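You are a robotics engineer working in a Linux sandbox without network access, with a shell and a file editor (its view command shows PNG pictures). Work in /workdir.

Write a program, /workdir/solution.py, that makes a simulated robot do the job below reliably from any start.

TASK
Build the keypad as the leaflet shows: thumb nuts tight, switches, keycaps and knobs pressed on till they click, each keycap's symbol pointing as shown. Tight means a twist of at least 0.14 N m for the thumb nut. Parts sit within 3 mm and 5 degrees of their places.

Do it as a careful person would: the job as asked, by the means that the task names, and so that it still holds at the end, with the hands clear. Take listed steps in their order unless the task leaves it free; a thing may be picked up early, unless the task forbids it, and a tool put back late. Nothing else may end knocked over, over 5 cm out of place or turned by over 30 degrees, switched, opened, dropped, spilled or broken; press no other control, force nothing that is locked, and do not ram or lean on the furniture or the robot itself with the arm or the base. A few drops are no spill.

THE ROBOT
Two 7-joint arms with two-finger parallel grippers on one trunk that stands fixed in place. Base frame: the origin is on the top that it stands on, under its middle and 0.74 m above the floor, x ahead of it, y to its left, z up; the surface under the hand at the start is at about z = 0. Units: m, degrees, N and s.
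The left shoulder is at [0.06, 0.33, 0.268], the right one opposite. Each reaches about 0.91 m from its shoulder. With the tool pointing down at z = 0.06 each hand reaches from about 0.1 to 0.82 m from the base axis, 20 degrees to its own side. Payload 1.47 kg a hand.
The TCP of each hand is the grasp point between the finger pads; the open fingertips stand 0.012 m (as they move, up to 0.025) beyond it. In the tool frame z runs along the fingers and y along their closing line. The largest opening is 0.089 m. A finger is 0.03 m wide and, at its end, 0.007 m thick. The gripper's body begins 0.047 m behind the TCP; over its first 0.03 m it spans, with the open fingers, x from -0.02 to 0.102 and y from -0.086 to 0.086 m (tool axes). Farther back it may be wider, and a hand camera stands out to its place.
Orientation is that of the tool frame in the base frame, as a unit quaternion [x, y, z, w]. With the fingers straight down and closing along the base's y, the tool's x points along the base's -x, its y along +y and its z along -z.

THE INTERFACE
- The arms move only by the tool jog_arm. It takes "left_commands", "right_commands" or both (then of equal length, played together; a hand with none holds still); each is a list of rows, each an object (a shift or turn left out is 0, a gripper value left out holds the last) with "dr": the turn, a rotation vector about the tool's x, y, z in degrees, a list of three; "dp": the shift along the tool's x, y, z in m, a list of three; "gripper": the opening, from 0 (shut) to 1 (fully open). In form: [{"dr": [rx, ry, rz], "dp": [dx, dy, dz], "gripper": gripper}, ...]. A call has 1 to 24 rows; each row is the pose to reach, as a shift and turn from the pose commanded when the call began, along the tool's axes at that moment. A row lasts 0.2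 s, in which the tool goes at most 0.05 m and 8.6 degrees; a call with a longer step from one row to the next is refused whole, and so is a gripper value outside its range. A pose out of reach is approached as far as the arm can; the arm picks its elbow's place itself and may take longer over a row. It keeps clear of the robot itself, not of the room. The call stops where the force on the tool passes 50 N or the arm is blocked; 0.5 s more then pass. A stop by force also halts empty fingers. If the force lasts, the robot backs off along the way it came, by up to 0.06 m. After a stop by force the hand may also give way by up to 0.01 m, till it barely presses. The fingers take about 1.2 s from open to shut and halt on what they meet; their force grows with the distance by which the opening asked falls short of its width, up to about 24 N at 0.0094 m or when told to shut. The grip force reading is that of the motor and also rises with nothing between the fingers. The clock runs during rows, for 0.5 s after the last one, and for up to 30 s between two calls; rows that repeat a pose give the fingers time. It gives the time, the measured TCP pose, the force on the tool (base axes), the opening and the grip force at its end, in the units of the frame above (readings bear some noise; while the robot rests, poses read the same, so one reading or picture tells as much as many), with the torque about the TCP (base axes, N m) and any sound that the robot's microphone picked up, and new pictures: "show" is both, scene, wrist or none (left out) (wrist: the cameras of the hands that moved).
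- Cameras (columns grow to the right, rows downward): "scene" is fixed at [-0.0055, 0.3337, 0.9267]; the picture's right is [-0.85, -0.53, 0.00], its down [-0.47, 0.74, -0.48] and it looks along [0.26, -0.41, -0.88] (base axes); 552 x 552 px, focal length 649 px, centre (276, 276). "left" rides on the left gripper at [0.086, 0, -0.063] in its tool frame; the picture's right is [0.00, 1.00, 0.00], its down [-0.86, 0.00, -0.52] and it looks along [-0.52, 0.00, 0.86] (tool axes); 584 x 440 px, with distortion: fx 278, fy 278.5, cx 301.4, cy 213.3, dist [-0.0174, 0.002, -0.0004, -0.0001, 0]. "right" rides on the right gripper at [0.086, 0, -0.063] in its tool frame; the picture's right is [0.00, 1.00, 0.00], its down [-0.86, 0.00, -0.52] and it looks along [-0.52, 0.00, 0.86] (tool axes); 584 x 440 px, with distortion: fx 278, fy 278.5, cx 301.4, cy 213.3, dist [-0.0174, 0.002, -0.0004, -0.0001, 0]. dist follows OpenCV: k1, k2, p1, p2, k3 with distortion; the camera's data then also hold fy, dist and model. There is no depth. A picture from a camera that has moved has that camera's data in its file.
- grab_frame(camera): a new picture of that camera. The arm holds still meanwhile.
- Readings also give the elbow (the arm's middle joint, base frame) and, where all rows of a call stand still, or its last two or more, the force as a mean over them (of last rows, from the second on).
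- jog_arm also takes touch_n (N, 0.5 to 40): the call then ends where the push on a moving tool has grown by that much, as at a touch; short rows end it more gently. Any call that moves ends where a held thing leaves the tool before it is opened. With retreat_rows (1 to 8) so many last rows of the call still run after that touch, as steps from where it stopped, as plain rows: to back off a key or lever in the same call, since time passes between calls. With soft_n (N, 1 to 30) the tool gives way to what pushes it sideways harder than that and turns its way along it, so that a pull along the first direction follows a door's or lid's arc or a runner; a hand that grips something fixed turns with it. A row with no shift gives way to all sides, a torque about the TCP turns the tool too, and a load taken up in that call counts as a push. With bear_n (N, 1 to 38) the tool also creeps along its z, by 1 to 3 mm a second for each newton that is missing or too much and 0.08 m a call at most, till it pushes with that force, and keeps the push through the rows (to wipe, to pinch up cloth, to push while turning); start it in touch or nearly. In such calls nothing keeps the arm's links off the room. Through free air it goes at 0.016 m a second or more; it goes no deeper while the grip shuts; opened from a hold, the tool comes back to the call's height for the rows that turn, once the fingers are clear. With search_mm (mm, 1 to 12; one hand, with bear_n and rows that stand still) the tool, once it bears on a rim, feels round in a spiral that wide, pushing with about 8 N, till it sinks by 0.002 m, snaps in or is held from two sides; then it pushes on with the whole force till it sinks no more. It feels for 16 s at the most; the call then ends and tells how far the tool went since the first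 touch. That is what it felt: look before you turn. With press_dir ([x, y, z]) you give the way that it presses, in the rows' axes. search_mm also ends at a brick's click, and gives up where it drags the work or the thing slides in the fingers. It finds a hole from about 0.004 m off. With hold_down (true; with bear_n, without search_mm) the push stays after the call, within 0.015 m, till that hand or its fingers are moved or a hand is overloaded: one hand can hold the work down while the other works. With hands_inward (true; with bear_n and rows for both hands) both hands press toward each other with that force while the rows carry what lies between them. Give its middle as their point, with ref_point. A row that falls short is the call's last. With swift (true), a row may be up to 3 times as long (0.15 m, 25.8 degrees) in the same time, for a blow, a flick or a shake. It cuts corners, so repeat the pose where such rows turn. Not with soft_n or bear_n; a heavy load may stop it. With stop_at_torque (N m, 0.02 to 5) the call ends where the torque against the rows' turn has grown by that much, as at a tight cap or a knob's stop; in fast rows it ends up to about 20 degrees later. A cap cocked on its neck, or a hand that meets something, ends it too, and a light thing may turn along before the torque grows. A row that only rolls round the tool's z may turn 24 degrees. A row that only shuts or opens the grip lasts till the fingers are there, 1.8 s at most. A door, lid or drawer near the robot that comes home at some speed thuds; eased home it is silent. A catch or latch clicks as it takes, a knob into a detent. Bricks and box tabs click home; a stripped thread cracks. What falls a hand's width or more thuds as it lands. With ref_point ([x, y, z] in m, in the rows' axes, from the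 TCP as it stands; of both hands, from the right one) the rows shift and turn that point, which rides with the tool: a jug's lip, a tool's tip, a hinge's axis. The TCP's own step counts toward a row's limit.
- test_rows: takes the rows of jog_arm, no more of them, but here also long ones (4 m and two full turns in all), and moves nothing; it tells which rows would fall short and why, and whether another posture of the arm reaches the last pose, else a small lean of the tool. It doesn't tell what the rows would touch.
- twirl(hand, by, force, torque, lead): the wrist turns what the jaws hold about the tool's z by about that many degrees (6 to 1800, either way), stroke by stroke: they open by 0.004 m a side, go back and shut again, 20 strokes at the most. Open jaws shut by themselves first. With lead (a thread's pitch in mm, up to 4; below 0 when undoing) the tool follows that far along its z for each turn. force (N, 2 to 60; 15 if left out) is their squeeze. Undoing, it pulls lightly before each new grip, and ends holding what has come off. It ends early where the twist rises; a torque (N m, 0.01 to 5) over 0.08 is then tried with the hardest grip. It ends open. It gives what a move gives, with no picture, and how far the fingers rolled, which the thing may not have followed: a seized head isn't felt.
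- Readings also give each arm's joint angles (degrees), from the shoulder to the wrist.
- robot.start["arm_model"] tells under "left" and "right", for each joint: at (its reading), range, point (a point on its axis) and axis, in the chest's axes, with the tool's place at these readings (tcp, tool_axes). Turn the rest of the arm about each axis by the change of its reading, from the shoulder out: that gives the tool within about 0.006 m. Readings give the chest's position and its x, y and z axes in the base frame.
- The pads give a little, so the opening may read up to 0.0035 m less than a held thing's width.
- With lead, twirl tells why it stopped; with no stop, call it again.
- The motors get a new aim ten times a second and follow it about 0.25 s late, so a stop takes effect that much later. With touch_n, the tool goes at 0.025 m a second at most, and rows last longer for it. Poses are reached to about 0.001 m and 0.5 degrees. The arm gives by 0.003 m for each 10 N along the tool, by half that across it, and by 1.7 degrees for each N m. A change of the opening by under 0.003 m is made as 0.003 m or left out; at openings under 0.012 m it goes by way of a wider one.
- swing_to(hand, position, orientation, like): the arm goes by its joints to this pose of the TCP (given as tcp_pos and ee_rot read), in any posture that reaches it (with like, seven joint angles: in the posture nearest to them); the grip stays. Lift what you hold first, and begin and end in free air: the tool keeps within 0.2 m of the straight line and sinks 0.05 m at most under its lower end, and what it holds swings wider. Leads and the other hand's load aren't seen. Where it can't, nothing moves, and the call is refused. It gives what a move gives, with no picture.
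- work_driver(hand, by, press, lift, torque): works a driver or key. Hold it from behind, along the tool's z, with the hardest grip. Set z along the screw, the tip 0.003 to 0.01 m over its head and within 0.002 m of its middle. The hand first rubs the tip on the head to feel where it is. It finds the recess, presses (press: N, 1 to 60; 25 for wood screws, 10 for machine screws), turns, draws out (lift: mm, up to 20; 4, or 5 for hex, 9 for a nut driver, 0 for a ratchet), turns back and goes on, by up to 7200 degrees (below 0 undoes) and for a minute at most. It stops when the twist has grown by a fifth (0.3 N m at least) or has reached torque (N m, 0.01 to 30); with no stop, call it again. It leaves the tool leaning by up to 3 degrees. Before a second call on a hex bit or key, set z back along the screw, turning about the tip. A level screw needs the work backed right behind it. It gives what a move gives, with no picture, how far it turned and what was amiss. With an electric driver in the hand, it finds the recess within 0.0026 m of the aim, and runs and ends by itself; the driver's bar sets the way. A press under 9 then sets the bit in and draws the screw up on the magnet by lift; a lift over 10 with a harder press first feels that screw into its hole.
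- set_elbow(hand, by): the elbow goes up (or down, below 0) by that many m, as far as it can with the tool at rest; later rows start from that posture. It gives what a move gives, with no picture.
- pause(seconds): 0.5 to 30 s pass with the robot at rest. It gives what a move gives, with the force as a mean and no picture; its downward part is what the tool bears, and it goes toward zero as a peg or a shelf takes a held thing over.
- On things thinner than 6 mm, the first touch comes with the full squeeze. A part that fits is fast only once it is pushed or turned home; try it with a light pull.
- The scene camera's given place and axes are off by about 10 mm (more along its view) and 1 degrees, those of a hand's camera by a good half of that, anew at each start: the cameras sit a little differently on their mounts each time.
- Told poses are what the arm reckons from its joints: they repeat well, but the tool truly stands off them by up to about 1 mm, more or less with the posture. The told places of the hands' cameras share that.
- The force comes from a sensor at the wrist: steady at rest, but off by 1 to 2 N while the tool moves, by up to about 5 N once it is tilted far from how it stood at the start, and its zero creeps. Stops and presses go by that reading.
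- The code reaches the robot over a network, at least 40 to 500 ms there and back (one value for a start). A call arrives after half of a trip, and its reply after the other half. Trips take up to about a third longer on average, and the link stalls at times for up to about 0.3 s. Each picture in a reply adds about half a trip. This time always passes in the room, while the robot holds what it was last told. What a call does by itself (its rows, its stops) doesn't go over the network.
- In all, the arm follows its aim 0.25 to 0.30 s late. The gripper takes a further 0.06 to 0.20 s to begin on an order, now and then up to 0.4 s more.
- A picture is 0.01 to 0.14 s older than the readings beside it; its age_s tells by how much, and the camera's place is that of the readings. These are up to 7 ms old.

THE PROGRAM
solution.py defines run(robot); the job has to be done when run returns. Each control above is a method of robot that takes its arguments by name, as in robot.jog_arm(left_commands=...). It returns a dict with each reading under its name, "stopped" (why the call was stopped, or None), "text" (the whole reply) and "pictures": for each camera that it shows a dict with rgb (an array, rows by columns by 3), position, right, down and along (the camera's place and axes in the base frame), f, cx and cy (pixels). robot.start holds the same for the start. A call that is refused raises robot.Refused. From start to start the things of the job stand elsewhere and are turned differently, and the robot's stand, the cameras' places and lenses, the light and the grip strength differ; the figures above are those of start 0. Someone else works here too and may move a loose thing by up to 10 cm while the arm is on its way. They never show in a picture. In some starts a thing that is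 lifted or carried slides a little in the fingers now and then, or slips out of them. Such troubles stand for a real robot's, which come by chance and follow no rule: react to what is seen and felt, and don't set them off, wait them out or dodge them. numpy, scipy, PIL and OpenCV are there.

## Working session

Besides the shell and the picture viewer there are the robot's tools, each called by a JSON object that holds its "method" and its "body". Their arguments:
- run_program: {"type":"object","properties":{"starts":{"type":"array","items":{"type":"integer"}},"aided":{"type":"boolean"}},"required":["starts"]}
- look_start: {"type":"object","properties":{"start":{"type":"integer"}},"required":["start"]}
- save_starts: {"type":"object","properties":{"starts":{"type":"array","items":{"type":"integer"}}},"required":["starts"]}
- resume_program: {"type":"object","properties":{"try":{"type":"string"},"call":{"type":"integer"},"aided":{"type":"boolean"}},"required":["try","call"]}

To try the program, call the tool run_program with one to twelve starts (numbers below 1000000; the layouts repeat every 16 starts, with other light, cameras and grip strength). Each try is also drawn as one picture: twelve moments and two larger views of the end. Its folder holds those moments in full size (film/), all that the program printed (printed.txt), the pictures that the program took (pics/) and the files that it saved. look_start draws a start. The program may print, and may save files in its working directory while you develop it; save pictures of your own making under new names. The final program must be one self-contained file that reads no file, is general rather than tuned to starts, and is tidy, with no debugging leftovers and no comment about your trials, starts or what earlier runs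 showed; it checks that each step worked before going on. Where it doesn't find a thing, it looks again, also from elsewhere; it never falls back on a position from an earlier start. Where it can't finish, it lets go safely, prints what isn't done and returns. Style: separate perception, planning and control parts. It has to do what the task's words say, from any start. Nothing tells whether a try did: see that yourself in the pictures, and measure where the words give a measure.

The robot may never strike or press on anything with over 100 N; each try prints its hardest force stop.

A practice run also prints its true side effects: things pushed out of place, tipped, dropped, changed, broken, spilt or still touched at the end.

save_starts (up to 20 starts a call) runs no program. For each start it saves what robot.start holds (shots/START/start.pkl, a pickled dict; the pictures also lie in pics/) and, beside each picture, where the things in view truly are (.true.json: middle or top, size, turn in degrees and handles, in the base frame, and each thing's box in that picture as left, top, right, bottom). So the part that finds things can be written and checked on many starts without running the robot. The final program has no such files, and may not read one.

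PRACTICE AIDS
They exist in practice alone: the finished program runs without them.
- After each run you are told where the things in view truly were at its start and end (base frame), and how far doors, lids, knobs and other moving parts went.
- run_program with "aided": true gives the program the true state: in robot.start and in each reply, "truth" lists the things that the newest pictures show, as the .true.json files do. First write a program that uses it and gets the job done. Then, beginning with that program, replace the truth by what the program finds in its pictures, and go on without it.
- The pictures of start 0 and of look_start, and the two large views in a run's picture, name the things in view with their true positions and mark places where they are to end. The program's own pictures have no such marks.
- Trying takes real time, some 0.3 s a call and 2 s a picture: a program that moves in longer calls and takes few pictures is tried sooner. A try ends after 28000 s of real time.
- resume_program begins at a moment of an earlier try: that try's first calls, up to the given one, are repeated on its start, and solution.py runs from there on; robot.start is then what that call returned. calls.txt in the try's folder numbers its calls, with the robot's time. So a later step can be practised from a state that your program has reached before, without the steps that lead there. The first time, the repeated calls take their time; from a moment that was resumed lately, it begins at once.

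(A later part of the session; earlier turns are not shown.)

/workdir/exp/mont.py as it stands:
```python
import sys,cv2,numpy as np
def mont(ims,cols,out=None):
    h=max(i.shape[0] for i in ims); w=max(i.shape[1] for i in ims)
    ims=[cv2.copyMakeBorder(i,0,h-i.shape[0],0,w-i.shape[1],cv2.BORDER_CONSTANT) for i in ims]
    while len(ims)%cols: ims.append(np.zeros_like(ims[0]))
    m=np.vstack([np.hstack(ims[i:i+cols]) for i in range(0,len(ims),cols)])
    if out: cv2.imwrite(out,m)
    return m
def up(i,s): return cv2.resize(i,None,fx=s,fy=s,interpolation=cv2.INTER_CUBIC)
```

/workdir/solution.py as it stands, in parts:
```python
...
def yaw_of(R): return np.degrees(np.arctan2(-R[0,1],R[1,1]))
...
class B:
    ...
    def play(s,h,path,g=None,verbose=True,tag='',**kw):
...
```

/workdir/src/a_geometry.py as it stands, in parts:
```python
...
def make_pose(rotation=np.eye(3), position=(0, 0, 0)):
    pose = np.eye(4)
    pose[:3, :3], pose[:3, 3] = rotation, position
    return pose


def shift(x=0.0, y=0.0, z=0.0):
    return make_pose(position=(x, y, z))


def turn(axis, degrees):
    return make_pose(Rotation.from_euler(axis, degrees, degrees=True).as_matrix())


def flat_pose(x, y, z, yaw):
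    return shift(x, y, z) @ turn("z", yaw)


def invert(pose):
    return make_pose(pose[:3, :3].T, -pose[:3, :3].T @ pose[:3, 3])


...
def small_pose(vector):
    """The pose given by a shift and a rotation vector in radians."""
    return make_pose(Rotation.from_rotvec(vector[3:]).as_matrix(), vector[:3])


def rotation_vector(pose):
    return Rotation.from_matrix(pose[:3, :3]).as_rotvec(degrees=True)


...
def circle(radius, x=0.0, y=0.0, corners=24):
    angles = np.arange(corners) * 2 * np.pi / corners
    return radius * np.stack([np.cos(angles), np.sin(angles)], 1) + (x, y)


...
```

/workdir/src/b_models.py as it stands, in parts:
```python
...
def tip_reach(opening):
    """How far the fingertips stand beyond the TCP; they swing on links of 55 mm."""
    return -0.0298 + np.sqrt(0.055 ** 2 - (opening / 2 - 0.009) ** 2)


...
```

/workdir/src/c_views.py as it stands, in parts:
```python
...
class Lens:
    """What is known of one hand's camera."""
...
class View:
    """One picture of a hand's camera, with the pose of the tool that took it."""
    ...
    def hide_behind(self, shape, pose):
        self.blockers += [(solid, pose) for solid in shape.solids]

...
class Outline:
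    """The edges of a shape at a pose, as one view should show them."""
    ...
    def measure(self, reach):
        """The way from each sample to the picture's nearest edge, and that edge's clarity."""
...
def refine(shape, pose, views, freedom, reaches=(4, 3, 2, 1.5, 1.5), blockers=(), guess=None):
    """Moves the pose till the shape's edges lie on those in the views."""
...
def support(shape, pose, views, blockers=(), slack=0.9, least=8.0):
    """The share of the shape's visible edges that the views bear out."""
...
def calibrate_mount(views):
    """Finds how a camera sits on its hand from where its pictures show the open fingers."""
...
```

View /workdir/runs/007_start7/pics/000_scene.png

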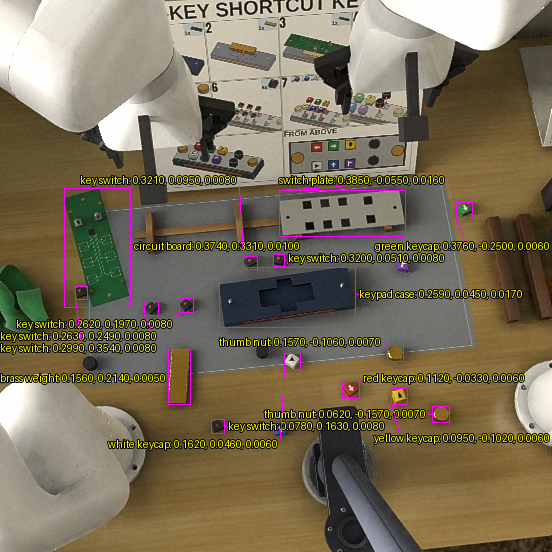

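View /workdir/v/a.png

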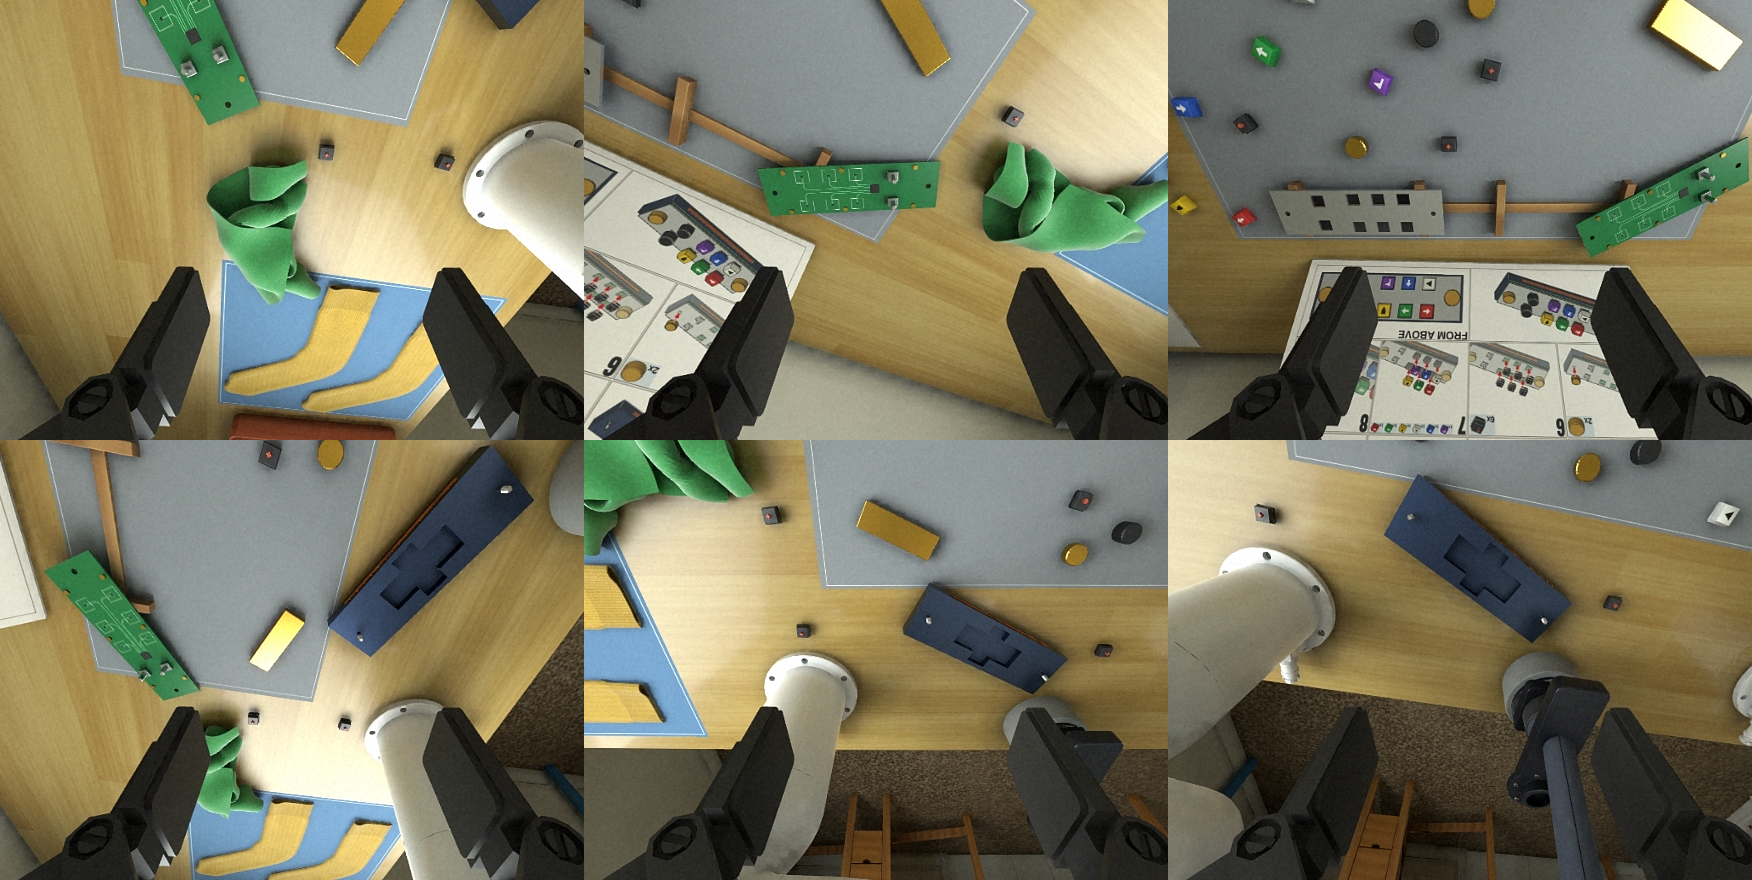

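```bash
cd /workdir && cat > src/f_control.py <<'E'


# ==========================================================================
# Control
# ==========================================================================

SHOULDERS = {"left": np.array([0.06, 0.33]), "right": np.array([0.06, -0.33])}
FINGERS_DOWN = make_pose(np.diag([-1.0, 1.0, -1.0]))
ROW_SHIFT, ROW_TURN, CALL_ROWS = 0.045, 7.8, 24


def tool_pose(position, yaw, pitch=0.0):
    """The tool with its fingers down; at yaw 0 they close along y and the camera is at -x."""
    return flat_pose(*position, yaw) @ turn("y", -pitch) @ FINGERS_DOWN


def heading(tool):
    return np.degrees(np.arctan2(-tool[0, 1], tool[1, 1]))


def bearing(hand, pose):
    """The direction and distance of a pose from a hand's shoulder."""
    x, y = pose[:2, 3] - SHOULDERS[hand]
    return np.degrees(np.arctan2(y, x)), np.hypot(x, y)


def straight_path(start, end, step=ROW_SHIFT):
    motion = invert(start) @ end
    vector = np.r_[motion[:3, 3], np.radians(rotation_vector(motion))]
    count = int(np.ceil(max(np.linalg.norm(vector[:3]) / step,
                            np.degrees(np.linalg.norm(vector[3:])) / ROW_TURN, 1e-6)))
    return [start @ small_pose(vector * i / count) for i in range(1, count + 1)]


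def arc_path(hand, start, end):
    """A way round the shoulder on which the wrist stays within its range."""
    def coordinates(pose):
        direction, distance = bearing(hand, pose)
        lean = rotation_vector(turn("z", -heading(pose)) @ pose @ FINGERS_DOWN)
        return np.r_[direction, distance, pose[2, 3], (heading(pose) - direction) % 360, lean]

    def pose_at(direction, distance, z, wrist, *lean):
        angle = np.radians(direction)
        x, y = SHOULDERS[hand] + distance * np.array([np.cos(angle), np.sin(angle)])
        return (flat_pose(x, y, z, direction + wrist)
                @ small_pose(np.r_[0, 0, 0, np.radians(lean)]) @ FINGERS_DOWN)

    first, last = coordinates(start), coordinates(end)
    change = last - first
    length = np.linalg.norm([np.radians(change[0]) * max(first[1], last[1]), *change[1:3]])
    angle = np.linalg.norm([change[0] + change[3], *change[4:]])
    count = int(np.ceil(max(length / ROW_SHIFT, angle / ROW_TURN, abs(change[3]) / 12, 1e-6)))
    return [pose_at(*(first + change * i / count)) for i in range(1, count + 1)]


class Arm:
    """One arm: it keeps track of the commanded pose, from which the robot counts its rows."""

    def __init__(self, robot, hand):
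        self.robot, self.hand, self.lens = robot, hand, Lens()
        self.reply = robot.start
        self.aim, self.aim_samples = self.pose, 1

    def reading(self, name):
        return self.reply[f"{self.hand}_{name}"]

    @property
    def pose(self):
        return make_pose(Rotation.from_quat(self.reading("ee_rot")).as_matrix(),
                         self.reading("tcp_pos"))

    @property
    def opening(self):
        return self.reading("grip_width")

    @property
    def force(self):
        return np.array(self.reading("wrist_force"))

    def rows(self, path, opening=None):
        steps = [invert(self.aim) @ pose for pose in path]
        grip = {} if opening is None else {"gripper": float(np.clip(opening / FULL_OPENING, 0, 1))}
        return {f"{self.hand}_commands": [
            dict(dp=step[:3, 3].tolist(), dr=rotation_vector(step).tolist(), **grip)
            for step in steps]}

    def reaches(self, path):
        reply = self.robot.test_rows(**self.rows(path))
        return "every row is in reach" in reply["text"]

    def follow(self, path, opening=None, **options):
        """Runs along the path; tells whether its end was reached without a stop."""
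        for first in range(0, len(path), CALL_ROWS):
            stretch = path[first:first + CALL_ROWS]
            self.reply = self.robot.jog_arm(**self.rows(stretch, opening), **options)
            error = invert(stretch[-1]) @ self.pose
            if self.reply["stopped"] or np.linalg.norm(error[:3, 3]) > 4 * MM:
                self.aim, self.aim_samples = self.pose, 1
                return False
            self.aim_samples = min(self.aim_samples + 1, 8)
            error = np.r_[error[:3, 3], np.radians(rotation_vector(error))]
            self.aim = stretch[-1] @ small_pose(error / self.aim_samples)
        return True

    def move(self, target, opening=None, step=ROW_SHIFT, **options):
        return self.follow(straight_path(self.aim, target, step), opening, **options)

    def travel(self, target, opening=None):
        return self.follow(arc_path(self.hand, self.aim, target), opening)

    def grip(self, opening):
        self.follow([self.aim], opening)

    def look(self):
        picture = self.robot.grab_frame(camera=self.hand)["pictures"][self.hand]
        return View(picture, self.lens, self.pose, self.opening)
E
cat > exp/dev.py <<'E'

# ---------------------------------------------------------------- development only
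import pickle, os, time
np.set_printoptions(suppress=True, linewidth=200, precision=2)
KIND={'keypad case':'case','switch plate':'plate','circuit board':'board','brass weight':'weight','key switch':'switch','thumb nut':'nut','dial knob':'knob'}
class Spy:
    """logs calls"""
    def __init__(s, robot):
        s.r=robot; s.start=robot.start; s.Refused=robot.Refused; s.n=0; s.truth=robot.start.get('truth'); s.verbose=False
    def __getattr__(s, name):
        f=getattr(s.r,name)
        def call(**kw):
            r=f(**kw); s.n+=1
            if r.get('truth'): s.truth=r['truth']
            return r
        return call
def say(a,tag=''):
    L=a.reply; e=a.pose@invert(a.aim)
    extra=[l for l in L['text'].split('\n') if not l.startswith(('left_','right_','chest','t:','left joints','right joints'))]
    print(f'[{a.robot.n}]',tag,a.hand[0],'t',L['t'],'p',a.pose[:3,3]*1e3,'e',(a.pose[:3,3]-a.aim[:3,3])*1e3,rotation_vector(e),'F',a.force,'T',a.reading('torque'),'w',a.opening,a.reading('finger_force'),[x[:400] for x in extra])
def pp(p): return np.r_[p[:3,3]*1e3,rotation_vector(p@turn('z',-yaw_of(p)))[:2],yaw_of(p)]
def draw(v,items,scale=3):
    im=cv2.resize((255*(v.rgb[:,:,::-1]/255.)**0.7).astype(np.uint8),None,fx=scale,fy=scale,interpolation=cv2.INTER_CUBIC)
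    for shape,pose in items:
        o=Outline(v,shape,pose); off,cl=o.measure(1.5)
        for u,a,c in zip(o.pixels,off,cl): cv2.circle(im,tuple(np.round((u+0.5)*scale-0.5).astype(int)),1 if scale>2 else 0,(0,255,0) if abs(a)<0.9 and c>0.4 else (0,0,255),-1)
    return im
_k=[0]
def snap(v,items,name,scale=2):
    _k[0]+=1; cv2.imwrite(f'd{_k[0]:02d}_{name}.jpg',draw(v,items,scale),[1,92])
def truth_of(robot,kind):
    return [t for t in robot.truth if KIND.get(t['name'],t['name'].split()[0])==kind]
def look_pose(target,dist,yaw,ang=31):
    T=tool_pose((0,0,0),yaw); along=T[:3,:3]@np.array([-np.sin(np.radians(ang)),0,np.cos(np.radians(ang))])
    return tool_pose(np.array(target)-dist*along-T[:3,:3]@np.array([0.086,0,-0.063]),yaw)
def checkpoint(robot,arms,name,**kw):
    pickle.dump(dict(arms={h:(a.aim,a.aim_samples,a.lens.mount,a.lens.white) for h,a in arms.items()},**kw),open(f'ck_{name}.pkl','wb')); print('CHECKPOINT',name,'call',robot.n)
def restore(arms,path):
    d=pickle.load(open('/workdir/runs/'+path,'rb'))
    for h,a in arms.items(): a.aim,a.aim_samples,a.lens.mount,a.lens.white=d['arms'][h]
    return d
E
cat > exp/mk.sh <<'E'
#!/bin/bash
cd /workdir; cat src/[a-f]_*.py exp/dev.py "$@" > solution.py; python3 -m py_compile solution.py
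E
chmod +x exp/mk.sh
cat > exp/m1.py <<'E'
def run(robot):
    robot=Spy(robot); arms={h:Arm(robot,h) for h in HANDS}; a=arms['left']; r=arms['right']
    r.travel(tool_pose((0.3,-0.5,0.3),240))
    V=[]
    for p,yaw in [((0.36,0.25,0.22),30),((0.24,0.14,0.22),100),((0.22,0.22,0.24),180)]:
        a.travel(tool_pose(p,yaw)); V.append(a.look())
    print('cal',calibrate_mount(V))
    case=flat_pose(0.259,0.045,0,-87); weight=flat_pose(0.156,0.214,0,172)
    a.travel(look_pose(case[:3,3],0.2,-87,15)); v=a.look(); case=refine(SHAPES['case'],case,[v],play(z=1)); print('case',pp(case),support(SHAPES['case'],case,[v])); snap(v,[(SHAPES['case'],case)],'case')
    # weight
    yaw=172
    a.travel(tool_pose((0.156,0.214,0.10),yaw)); a.grip(0.045); v=a.look()
    weight=refine(SHAPES['weight'],weight,[v],play()); print('weight',pp(weight),support(SHAPES['weight'],weight,[v]))
    a.move(tool_pose((*weight[:2,3],0.05),yaw_of(weight))); v2=a.look()
    w2=refine(SHAPES['weight'],weight,[v2],play()); print('weight',pp(w2),support(SHAPES['weight'],w2,[v2])); snap(v2,[(SHAPES['weight'],w2)],'w')
    weight=refine(SHAPES['weight'],weight,[v,v2],play(z=2)); print('weight both',pp(weight))
    z=0.004+tip_reach(0.026)
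    a.move(tool_pose((*w2[:2,3],z),yaw_of(w2))); say(a,'down'); a.grip(0); say(a,'grip')
    held=invert(a.pose)@w2
    v=a.look(); h=refine(SHAPES['weight'],a.pose@held,[v],play(5,0,0,5)); print('in grip',pp(h),pp(w2)); held=invert(a.pose)@h
    a.move(shift(z=0.05)@a.aim); say(a,'lift')
    v=a.look(); h=refine(SHAPES['weight'],a.pose@held,[v],play(5,3,5,5)); print('lifted',pp(invert(a.pose@held)@h)); snap(v,[(SHAPES['weight'],h)],'held')
    checkpoint(robot,arms,'w',case=case,held=held)
    goal=case@shift(z=0.020)
    a.travel(shift(z=0.035)@goal@invert(held)); 
    for dz in (0.010,0.003):
        a.move(shift(z=dz)@goal@invert(held)); say(a,'hover'); v=a.look()
        h=refine(SHAPES['weight'],a.pose@held,[v],play(5,0,0,5)); print('held change',pp(invert(a.pose@held)@h),support(SHAPES['weight'],h,[v])); held=invert(a.pose)@h
        v.hide_behind(SHAPES['weight'],h)
        c=refine(SHAPES['case'],case,[v],play(5,0,0,3)); print('case change',pp(invert(case)@c),support(SHAPES['case'],c,[v])); case=c; goal=case@shift(z=0.020)
        v.blockers=v.blockers[:4]; snap(v,[(SHAPES['weight'],h),(SHAPES['case'],case)],'hover',3)
    a.move(shift(z=-0.008)@goal@invert(held),step=0.002,touch_n=3); say(a,'touch'); print('part',pp(invert(case)@a.pose@held))
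    v=a.look(); snap(v,[(SHAPES['case'],case)],'in')
    a.grip(0.036); say(a,'open'); a.move(shift(z=0.08)@a.aim); v=a.look()
    c=refine(SHAPES['case'],case,[v],play(5,0,0,3)); print('case change',pp(invert(case)@c))
    w=refine(SHAPES['weight'],c@shift(z=0.0105),[v],play(2,2,2,3)); print('weight in case',pp(invert(c)@w)); snap(v,[(SHAPES['case'],c)],'done',3)
    checkpoint(robot,arms,'w2',case=c)
E
exp/mk.sh exp/m1.py
```

```text
(no output)
```

{"method": "run_program", "body": {"starts": [7], "aided": true}}

```text
start 7: the program ran to its end; ended at 43 s after 29 calls; force stops 0; side effects: none; picture: runs/008_start7/film.png
truly, at the start (base frame, m): keypad case middle [0.259, 0.045, 0.017], turned -87.0 degrees; brass weight middle [0.156, 0.214, 0.005], turned 172.0 degrees; circuit board middle [0.374, 0.331, 0.01], turned 13.0 degrees; switch plate middle [0.385, -0.055, 0.016], turned -90.0 degrees; thumb nut middle [0.062, -0.157, 0.007], turned 24.0 degrees; thumb nut middle [0.157, -0.106, 0.007], turned -128.0 degrees; key switch middle [0.321, 0.095, 0.008], turned -62.0 degrees; key switch middle [0.32, 0.051, 0.008], turned 167.0 degrees; key switch middle [0.262, 0.197, 0.008], turned 126.0 degrees; key switch middle [0.263, 0.249, 0.008], turned -48.0 degrees; key switch middle [0.299, 0.354, 0.008], turned -76.0 degrees; key switch middle [0.078, 0.163, 0.008], turned -166.0 degrees; red keycap middle [0.112, -0.033, 0.006], turned 31.0 degrees; green keycap middle [0.376, -0.25, 0.006], turned -161.0 degrees; yellow keycap middle [0.095, -0.102, 0.006], turned 101.0 degrees; white keycap middle [0.162, 0.046, 0.006], turned -130.0 degrees
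truly, at the end (base frame, m): keypad case middle [0.259, 0.045, 0.017], turned -87.0 degrees; brass weight middle [0.156, 0.214, 0.005], turned 172.0 degrees; circuit board middle [0.374, 0.331, 0.01], turned 13.0 degrees; switch plate middle [0.385, -0.055, 0.016], turned -90.0 degrees; thumb nut middle [0.062, -0.157, 0.007], turned 24.0 degrees; thumb nut middle [0.157, -0.106, 0.007], turned -128.0 degrees; key switch middle [0.321, 0.095, 0.008], turned -62.0 degrees; key switch middle [0.32, 0.051, 0.008], turned 167.0 degrees; key switch middle [0.262, 0.197, 0.008], turned 126.0 degrees; key switch middle [0.263, 0.249, 0.008], turned -48.0 degrees; key switch middle [0.299, 0.354, 0.008], turned -76.0 degrees; key switch middle [0.078, 0.163, 0.008], turned -166.0 degrees; red keycap middle [0.112, -0.033, 0.006], turned 31.0 degrees; green keycap middle [0.376, -0.25, 0.006], turned -161.0 degrees; yellow keycap middle [0.095, -0.102, 0.006], turned 101.0 degrees; white keycap middle [0.162, 0.046, 0.006], turned -130.0 degrees
cal 0.9484477331803219
case [258.77  45.28  -0.08   0.    -0.   -87.11] 0.8736490217007638
weight [155.85 213.68   0.     0.    -0.   172.46] 0.8844512940703112
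weight [155.48 213.33   0.     0.    -0.   172.53] 0.8755860761122595
weight both [155.85 213.43   0.61  -0.    -0.   172.47]
[15] down l t 26.2 p [157.3 212.7  81.6] e [0. 0. 0.] [0. 0. 0.] F [ 0.4  0.1 -0.1] T [-0.03, 0.05, 0.0] w 0.0451 0.1 ['left hand out of reach, approached as far as the arm can: row 1 (row 1: joint 2, 4 at its end (1 is at the shoulder); short by 0.025 m and 0.0 degrees)']
[16] grip l t 27.8 p [157.3 212.7  81.6] e [0. 0. 0.] [-0.06 -0.05 -0.  ] F [0.3 0.1 0. ] T [-0.03, 0.04, 0.01] w 0.0 18.2 []
in grip [155.66 213.76   0.     0.    -0.   172.59] [155.48 213.33   0.     0.    -0.   172.53]
[18] lift l t 29.5 p [157.4 212.5 131.2] e [ 0.07 -0.13 -0.27] [-0.12 -0.03 -0.  ] F [ 0.2  0.2 -0.3] T [-0.05, 0.02, 0.01] w 0.0 18.3 []
lifted [-0.7   0.77 -0.88 -0.52  2.05  0.89]
CHECKPOINT w call 19
[21] hover l t 34.4 p [259.4  46.6 111.3] e [-0.09 -0.39 -0.17] [-0.04  0.35 -0.19] F [0.2 0.2 0.2] T [-0.04, 0.03, 0.0] w 0.0 18.3 []
held change [-0.6  -0.35 -0.   -0.    0.   -0.15] 0.30026746213217315
case change [-0.14 -0.37 -0.   -0.    0.   -0.12] 0.9411725891115387
[23] hover l t 36.0 p [259.1  47.1 104.5] e [-0.35  0.39 -0.02] [-0.03 -0.04 -0.22] F [-0.2  0.4  0.2] T [-0.07, -0.01, -0.01] w 0.0 18.6 []
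held change [-1.12 -0.1   0.   -0.   -0.   -0.48] 0.3514110081873057
case change [ 0.01 -0.04 -0.    0.    0.   -0.04] 0.937400033304171
[25] touch l t 38.6 p [259.4  45.4  93.3] e [-0.2  -0.11 -0.19] [-0.03 -0.04 -0.18] F [0.2 0.  0.3] T [-0.01, 0.02, 0.0] w 0.0 18.7 []
part [ 0.16 -0.17 11.78  0.05 -0.04 -0.22]
[27] open l t 40.8 p [259.3  45.4  93.3] e [-0.27 -0.09 -0.16] [-0.03 -0.04 -0.16] F [0.2 0.2 0.3] T [-0.03, 0.03, 0.0] w 0.036 0.1 []
case change [ 0.67  1.08  0.    0.   -0.    0.01]
weight in case [-1.    0.05 14.31 -0.32 -0.44 -0.13]
CHECKPOINT w2 call 29
```

```bash
cd /workdir && cat > exp/m2.py <<'E'
def run(robot):
    robot=Spy(robot); arms={h:Arm(robot,h) for h in HANDS}; a=arms['left']; r=arms['right']
    r.travel(tool_pose((0.2,-0.65,0.3),120))
    a.travel(tool_pose((0.35,0.33,0.15),180))
    def test(a,T):
        path=arc_path(a.hand,a.aim,shift(z=0.13)@T); path=path[2::3]+[shift(z=0.13)@T,shift(z=0.06)@T,T]
        rep=robot.test_rows(**a.rows(path)); return rep['text']
    for az in (-45,):
      for wr in (20,90,180):
        for lean in (0,15,30):
            s=''
            for rad in (0.10,0.12,0.14,0.16,0.18,0.20,0.22,0.24,0.60,0.65,0.70,0.75):
                p=SHOULDERS['left']+rad*np.array([np.cos(np.radians(az)),np.sin(np.radians(az))])
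                T=shift(*p,0.022)@turn('z',az)@turn('y',lean if rad<0.5 else -lean)@turn('z',wr)@FINGERS_DOWN
                t=test(a,T); s+='o' if 'every row' in t else 'B' if 'body' in t else 'A' if 'other arm' in t else 'x'
            print(az,wr,lean,s)
    for yaw in (0,90,180,270):
        print('yaw',yaw)
        for x in np.arange(0.0,0.21,0.04):
            s=''
            for y in np.arange(0.16,-0.34,-0.04):
                T=tool_pose((x,y,0.022),yaw); t=test(a,T); s+='o' if 'every row' in t else 'B' if 'body' in t else 'A' if 'other arm' in t else 'x'
            print(round(x,2),s)
    print(robot.start['arm_model']['left'])
E
exp/mk.sh exp/m2.py
```

```text
(no output)
```

{"method": "run_program", "body": {"starts": [7], "aided": true}}

```text
start 7: the program ran to its end; ended at 143 s after 423 calls; force stops 0; side effects: none; picture: runs/009_start7/film.png
truly, at the start (base frame, m): keypad case middle [0.259, 0.045, 0.017], turned -87.0 degrees; brass weight middle [0.156, 0.214, 0.005], turned 172.0 degrees; circuit board middle [0.374, 0.331, 0.01], turned 13.0 degrees; switch plate middle [0.385, -0.055, 0.016], turned -90.0 degrees; thumb nut middle [0.062, -0.157, 0.007], turned 24.0 degrees; thumb nut middle [0.157, -0.106, 0.007], turned -128.0 degrees; key switch middle [0.321, 0.095, 0.008], turned -62.0 degrees; key switch middle [0.32, 0.051, 0.008], turned 167.0 degrees; key switch middle [0.262, 0.197, 0.008], turned 126.0 degrees; key switch middle [0.263, 0.249, 0.008], turned -48.0 degrees; key switch middle [0.299, 0.354, 0.008], turned -76.0 degrees; key switch middle [0.078, 0.163, 0.008], turned -166.0 degrees; red keycap middle [0.112, -0.033, 0.006], turned 31.0 degrees; green keycap middle [0.376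, -0.25, 0.006], turned -161.0 degrees; yellow keycap middle [0.095, -0.102, 0.006], turned 101.0 degrees; white keycap middle [0.162, 0.046, 0.006], turned -130.0 degrees
truly, at the end (base frame, m): keypad case middle [0.259, 0.045, 0.017], turned -87.0 degrees; brass weight middle [0.156, 0.214, 0.005], turned 172.0 degrees; circuit board middle [0.374, 0.331, 0.01], turned 13.0 degrees; switch plate middle [0.385, -0.055, 0.016], turned -90.0 degrees; thumb nut middle [0.062, -0.157, 0.007], turned 24.0 degrees; thumb nut middle [0.157, -0.106, 0.007], turned -128.0 degrees; key switch middle [0.321, 0.095, 0.008], turned -62.0 degrees; key switch middle [0.32, 0.051, 0.008], turned 167.0 degrees; key switch middle [0.262, 0.197, 0.008], turned 126.0 degrees; key switch middle [0.263, 0.249, 0.008], turned -48.0 degrees; key switch middle [0.299, 0.354, 0.008], turned -76.0 degrees; key switch middle [0.078, 0.163, 0.008], turned -166.0 degrees; red keycap middle [0.112, -0.033, 0.006], turned 31.0 degrees; green keycap middle [0.376, -0.25, 0.006], turned -161.0 degrees; yellow keycap middle [0.095, -0.102, 0.006], turned 101.0 degrees; white keycap middle [0.162, 0.046, 0.006], turned -130.0 degrees
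-45 20 0 BBBBBBBBoxxx
-45 20 15 BBBBBBBoooxx
-45 20 30 BBBBooooooox
-45 90 0 BBBxooooooox
-45 90 15 BBBooooooooo
-45 90 30 BBoooooooooo
-45 180 0 BBxxooooooox
-45 180 15 Booooooooooo
-45 180 30 oooooooooooo
yaw 0
0.0 ooBBBBBoAAAAA
0.04 xoBBBBBoAAAAA
0.08 xooBBBooAAAAA
0.12 ooooBoooAAAAA
0.16 oooooooooAAAA
0.2 oooooooooAAAA
yaw 90
0.0 BBBBBBoAAAAAA
0.04 xoBBBBoAAAAAA
0.08 xooBBBoAAAAAA
0.12 oooooooAAAAAA
0.16 ooooooooAAAAA
0.2 ooooooooooAAA
yaw 180
0.0 BoBBBBBoAAAAA
0.04 xoBBBBBoAAAAA
0.08 xoooooooAAAAA
0.12 BoooooooAAAAA
0.16 oooooooooAAAA
0.2 ooooooooooAAo
yaw 270
0.0 xxxxBBBBBBBBB
0.04 BBBBBBBBBBBBB
0.08 BooBBBooAAAAA
0.12 xoooooooAAAAA
0.16 oooooooooAAAA
0.2 ooooooooooAAA
{'at': [61.29, -34.13, -24.65, 127.23, -13.65, 84.64, -138.09], 'range': [[-175.0, 175.0], [-116.0, 118.0], [-175.0, 175.0], [-3.0, 181.0], [-175.0, 175.0], [-95.0, 178.0], [-175.0, 175.0]], 'point': [[0.06, 0.33, 0.0], [0.06, 0.33, 0.0], [-0.019, 0.4742, 0.2426], [0.0192, 0.4501, 0.2693], [0.2908, 0.2316, 0.3119], [0.2908, 0.2316, 0.3119], [0.3474, 0.1811, 0.2148]], 'axis': [[0.0, 0.0, -1.0], [0.8771, 0.4803, 0.0], [0.2695, -0.4922, -0.8277], [0.6314, 0.7393, -0.234], [-0.742, 0.6637, 0.0946], [0.6667, 0.7453, 0.001], [0.0002, -0.0015, 1.0]], 'slides': [False, False, False, False, False, False, False], 'tcp': [0.3474, 0.1813, 0.065], 'tool_axes': [[-1.0, -0.0017, 0.0002], [-0.0017, 1.0, 0.0015], [-0.0002, 0.0015, -1.0]]}
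```

```bash
cd /workdir && python3 - <<'E'
import json,numpy as np
for s in range(16):
    T=json.load(open(f'shots/{s}/pics/000_scene.true.json'))
    T=T if isinstance(T,list) else T.get('things',T)
    out=[]
    for t in T:
        c=t['centre']; d=min(np.hypot(c[0]-0.06,abs(c[1])-0.33),9); p=np.hypot(c[0],c[1])
        n=t['name'].replace('keypad ','').replace('brass ','').replace('circuit ','').replace('switch plate','plate').replace('thumb ','').replace('key switch','sw').replace(' keycap','')
        if n in('case','weight','board','plate') : out.append(f"{n}({c[0]:.2f},{c[1]:.2f},{t['yaw']:.0f},t{t['tilt']})"+('!' if d<0.19 or p<0.13 else ''))
        elif d<0.19 or p<0.13: out.append(f"{n}[{d:.2f},{p:.2f}]")
    print(s,' '.join(out))
E
```

```text
0 case(0.28,-0.07,-84,t0) weight(0.10,0.22,-28,t0)! board(0.42,-0.16,80,t0) plate(0.44,-0.16,-89,t0) nut[0.17,0.30] sw[0.17,0.32] green[0.08,0.28]
1 case(0.35,-0.06,-90,t0) weight(0.14,0.13,129,t0) board(0.35,0.19,32,t0) plate(0.45,-0.15,-91,t0) nut[0.19,0.25] nut[0.16,0.22] sw[0.33,0.09] sw[0.13,0.22] red[0.15,0.20]
2 case(0.28,-0.03,-88,t0) weight(0.39,0.22,35,t0) board(0.44,-0.03,107,t5) plate(0.46,-0.20,-86,t0) nut[0.13,0.26] sw[0.17,0.30] sw[0.14,0.25] sw[0.30,0.13] green[0.18,0.40]
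3 case(0.33,-0.06,-83,t0) weight(0.36,0.13,-98,t0) board(0.16,-0.10,121,t7) plate(0.43,-0.15,-90,t0) nut[0.21,0.12]
4 case(0.28,0.07,-99,t0) weight(0.29,0.36,164,t0) board(0.33,0.26,-14,t4) plate(0.44,-0.04,-94,t0) sw[0.13,0.26] sw[0.16,0.22] sw[0.18,0.17] white[0.17,0.28]
5 case(0.14,0.11,63,t0) weight(0.27,0.21,-115,t0) board(0.43,0.24,120,t6) plate(0.44,-0.10,-90,t0) sw[0.10,0.36]
6 case(0.28,0.05,-91,t0) weight(0.15,0.23,-37,t0)! board(0.48,0.02,92,t20) plate(0.43,-0.03,-88,t0) sw[0.17,0.40] sw[0.10,0.35]
7 case(0.26,0.04,-87,t0) weight(0.16,0.21,172,t0)! board(0.37,0.33,13,t0) plate(0.39,-0.06,-90,t0) nut[0.17,0.17] sw[0.17,0.18] red[0.30,0.12]
8 case(0.25,-0.02,-96,t0) weight(0.20,0.19,-82,t0) board(0.43,-0.08,-90,t0) plate(0.43,-0.15,-90,t0) white[0.11,0.26]
9 case(0.28,0.16,-96,t0) weight(0.31,0.38,-99,t0) board(0.43,0.35,88,t7) plate(0.43,0.03,-90,t0) sw[0.16,0.39] sw[0.12,0.27]
10 case(0.30,-0.13,-89,t0) weight(0.34,0.10,5,t0) board(0.16,0.06,-126,t0) plate(0.43,-0.20,-90,t0) nut[0.16,0.38] sw[0.14,0.22] green[0.16,0.24] white[0.16,0.45]
11 case(0.32,-0.07,-89,t0) weight(0.38,0.18,-90,t0) board(0.39,0.20,-7,t0) plate(0.43,-0.15,-90,t0) sw[0.19,0.31] sw[0.31,0.11] green[0.10,0.35] white[0.10,0.25]
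12 case(0.30,-0.03,-93,t0) weight(0.40,0.24,74,t0) board(0.18,0.19,-121,t0)! plate(0.45,-0.15,-89,t0) red[0.18,0.42] green[0.17,0.37]
13 case(0.24,0.01,-90,t0) weight(0.10,0.11,-47,t0) board(0.34,0.10,69,t9) plate(0.39,-0.11,-90,t0) sw[0.25,0.09] sw[0.29,0.11] sw[0.17,0.24] green[0.09,0.29]
14 case(0.24,-0.04,-91,t0) weight(0.00,0.09,-146,t0)! board(0.36,0.09,-11,t2) plate(0.38,-0.12,-101,t0) red[0.18,0.25] green[0.11,0.33] yellow[0.28,0.09]
15 case(0.29,0.06,-90,t0) weight(0.29,0.21,-88,t0) board(0.41,-0.17,-47,t18) plate(0.45,-0.04,-92,t0) sw[0.14,0.38] sw[0.11,0.30]
```

```bash
cd /workdir && python3 - <<'E'
import json,numpy as np
for s in (10,):
    T=json.load(open(f'shots/{s}/pics/000_scene.true.json'))
    T=T if isinstance(T,list) else T.get('things',T)
    for t in T: print(t['name'],t['centre'],t['yaw'])
E
python3 - <<'E'
import re
s=open('/workdir/exp/m1.py').read()
s=s.replace("case=flat_pose(0.259,0.045,0,-87); weight=flat_pose(0.156,0.214,0,172)","t=truth_of(robot,'case')[0]; case=flat_pose(*t['centre'][:2],0,t['yaw']); t=WT; weight=flat_pose(*t['centre'][:2],0,t['yaw'])")
s=s.replace("r=arms['right']\n","r=arms['right']; WT=truth_of(robot,'weight')[0]; CT=truth_of(robot,'case')[0]\n").replace("t=truth_of(robot,'case')[0];","t=CT;")
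s=s.replace("yaw=172","yaw=t['yaw']").replace("(0.156,0.214,0.10)","(*weight[:2,3],0.10)").replace("0.2,-87,15","0.2,-89,15")
open('/workdir/exp/m1.py','w').write(s)
E
exp/mk.sh exp/m1.py
```

```text
keypad case [0.304, -0.13, 0.017] -89.0
brass weight [0.341, 0.097, 0.005] 5.0
circuit board [0.161, 0.061, 0.01] -126.0
switch plate [0.435, -0.205, 0.016] -90.0
thumb nut [0.219, -0.315, 0.007] -77.0
thumb nut [0.197, -0.084, 0.007] -128.0
key switch [0.306, -0.304, 0.008] -48.0
key switch [0.374, -0.072, 0.008] -44.0
key switch [0.264, 0.062, 0.008] -88.0
key switch [0.29, 0.018, 0.008] -114.0
key switch [0.104, 0.198, 0.008] 161.0
key switch [0.267, 0.152, 0.008] 1.0
red keycap [0.433, -0.404, 0.006] 35.0
green keycap [0.145, -0.195, 0.006] 129.0
yellow keycap [0.358, -0.34, 0.006] -61.0
white keycap [0.199, -0.406, 0.006] 21.0
```

{"method": "run_program", "body": {"starts": [10], "aided": true}}

```text
start 10: the program ran to its end; ended at 49 s after 32 calls; force stops 0; side effects: none; picture: runs/010_start10/film.png
truly, at the start (base frame, m): keypad case middle [0.304, -0.13, 0.017], turned -89.0 degrees; brass weight middle [0.341, 0.097, 0.005], turned 5.0 degrees; circuit board middle [0.161, 0.061, 0.01], turned -126.0 degrees; switch plate middle [0.435, -0.205, 0.016], turned -90.0 degrees; thumb nut middle [0.219, -0.315, 0.007], turned -77.0 degrees; thumb nut middle [0.197, -0.084, 0.007], turned -128.0 degrees; key switch middle [0.306, -0.304, 0.008], turned -48.0 degrees; key switch middle [0.374, -0.072, 0.008], turned -44.0 degrees; key switch middle [0.264, 0.062, 0.008], turned -88.0 degrees; key switch middle [0.29, 0.018, 0.008], turned -114.0 degrees; key switch middle [0.104, 0.198, 0.008], turned 161.0 degrees; key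 switch middle [0.267, 0.152, 0.008], turned 1.0 degrees; red keycap middle [0.433, -0.404, 0.006], turned 35.0 degrees; green keycap middle [0.145, -0.195, 0.006], turned 129.0 degrees; yellow keycap middle [0.358, -0.34, 0.006], turned -61.0 degrees; white keycap middle [0.199, -0.406, 0.006], turned 21.0 degrees
truly, at the end (base frame, m): keypad case middle [0.304, -0.13, 0.017], turned -89.0 degrees; brass weight middle [0.304, -0.129, 0.015], turned -89.0 degrees; circuit board middle [0.161, 0.061, 0.01], turned -126.0 degrees; switch plate middle [0.435, -0.205, 0.016], turned -90.0 degrees; thumb nut middle [0.219, -0.315, 0.007], turned -77.0 degrees; thumb nut middle [0.197, -0.084, 0.007], turned -128.0 degrees; key switch middle [0.306, -0.304, 0.008], turned -48.0 degrees; key switch middle [0.374, -0.072, 0.008], turned -44.0 degrees; key switch middle [0.264, 0.062, 0.008], turned -88.0 degrees; key switch middle [0.29, 0.018, 0.008], turned -114.0 degrees; key switch middle [0.104, 0.198, 0.008], turned 161.0 degrees; key switch middle [0.267, 0.152, 0.008], turned 1.0 degrees; red keycap middle [0.433, -0.404, 0.006], turned 35.0 degrees; green keycap middle [0.145, -0.195, 0.006], turned 129.0 degrees; yellow keycap middle [0.358, -0.34, 0.006], turned -61.0 degrees; white keycap middle [0.199, -0.406, 0.006], turned 21.0 degrees
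cal 0.9460362293560574
case [ 303.74 -129.79    0.27   -0.      0.    -89.12] 0.9093014178645443
weight [340.64  97.06  -0.    -0.     0.     4.62] 0.89896075948589
weight [340.96  96.39  -0.    -0.     0.     4.71] 0.860561050209108
weight both [340.99  96.57  -0.31  -0.    -0.     4.87]
[17] down l t 31.0 p [341.1  96.5  29.2] e [0.12 0.09 0.13] [ 0.1   0.   -0.01] F [-0.2  0.2  0.3] T [-0.02, -0.03, -0.01] w 0.0453 0.0 []
[18] grip l t 32.5 p [341.   96.   29.3] e [ 0.02 -0.36  0.2 ] [ 0.09  0.   -0.11] F [-0.2  0.2  0. ] T [-0.03, -0.05, 0.0] w 0.026 27.5 []
in grip [340.65  95.96  -0.    -0.     0.     4.51] [340.96  96.39  -0.    -0.     0.     4.71]
[20] lift l t 33.7 p [340.2  96.9  78.8] e [-0.68  0.48 -0.26] [ 0.08  0.   -0.1 ] F [-0.2  0.1 -1.6] T [-0.01, -0.04, -0.01] w 0.026 28.0 []
lifted [ 0.79  0.01 -0.94  0.43 -0.71  0.07]
CHECKPOINT w call 21
[24] hover l t 43.0 p [ 304.  -129.8   59.4] e [ 0.21  0.3  -0.15] [ 0.    0.1  -0.13] F [ 0.   0.3 -1.4] T [-0.05, -0.01, 0.0] w 0.026 28.4 []
held change [-0.17  0.05  0.   -0.   -0.    0.03] 0.8873429541600905
case change [-0.02 -0.05  0.    0.   -0.   -0.  ] 0.9300592909610188
[26] hover l t 44.0 p [ 304.  -129.7   52.6] e [0.3  0.52 0.02] [ 0.07  0.03 -0.24] F [-0.1  0.3 -1.2] T [-0.04, -0.02, 0.0] w 0.026 27.5 []
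held change [ 0.    0.05  0.    0.    0.   -0.06] 0.8944918076601858
case change [-0.15 -0.01  0.    0.   -0.   -0.09] 0.9225225511343619
[28] touch l t 46.1 p [ 303.8 -129.9   45.5] e [0. 0. 0.] [0. 0. 0.] F [-0.4  0.4 -1.4] T [-0.06, -0.06, -0.01] w 0.026 28.0 ["stopped in row 6 (left hand): the force on the tool changed by as much as was asked; the commanded pose now lies on the row's line, as far along as the tool got"]
part [-0.29  0.2  15.93 -0.03  0.09 -0.25]
[30] open l t 47.5 p [ 303.8 -130.1   45.5] e [ 0.  -0.1  0. ] [-0.04  0.04  0.  ] F [-0.3  0.4  0.1] T [-0.06, -0.04, 0.0] w 0.0357 0.0 []
case change [ 0.07 -0.31 -0.    0.   -0.   -0.02]
weight in case [ 0.43  0.43  9.27  0.14 -1.61 -0.03]
CHECKPOINT w2 call 32
```

```bash
cd /workdir && cat > exp/show.py <<'E'
import sys,glob,cv2; sys.path.insert(0,'/workdir/exp')
from mont import *
# show.py run cols width pattern...
run=sorted(glob.glob(f'/workdir/runs/{sys.argv[1]}*'))[-1]; cols=int(sys.argv[2]); W=int(sys.argv[3]); ims=[]
for p in sys.argv[4:]:
    crop=None
    if ':' in p: p,c=p.split(':'); crop=[float(x) for x in c.split(',')]
    for f in sorted(glob.glob(f'{run}/{p}*')):
        if not f.endswith(('.png','.jpg')): continue
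        im=cv2.imread(f)
        if crop: h,w=im.shape[:2]; im=im[int(crop[1]*h):int(crop[3]*h),int(crop[0]*w):int(crop[2]*w)]
        im=cv2.resize(im,None,fx=W/im.shape[1],fy=W/im.shape[1],interpolation=cv2.INTER_AREA if W<im.shape[1] else cv2.INTER_CUBIC); cv2.putText(im,f.split('/')[-1][:-4],(4,16),0,0.55,(0,255,255),1); ims.append(im)
mont(ims,min(cols,len(ims)),'/workdir/v/a.png')
E
python3 exp/show.py 010 2 876 d02 d03 d05 d07
```

```text
(no output)
```

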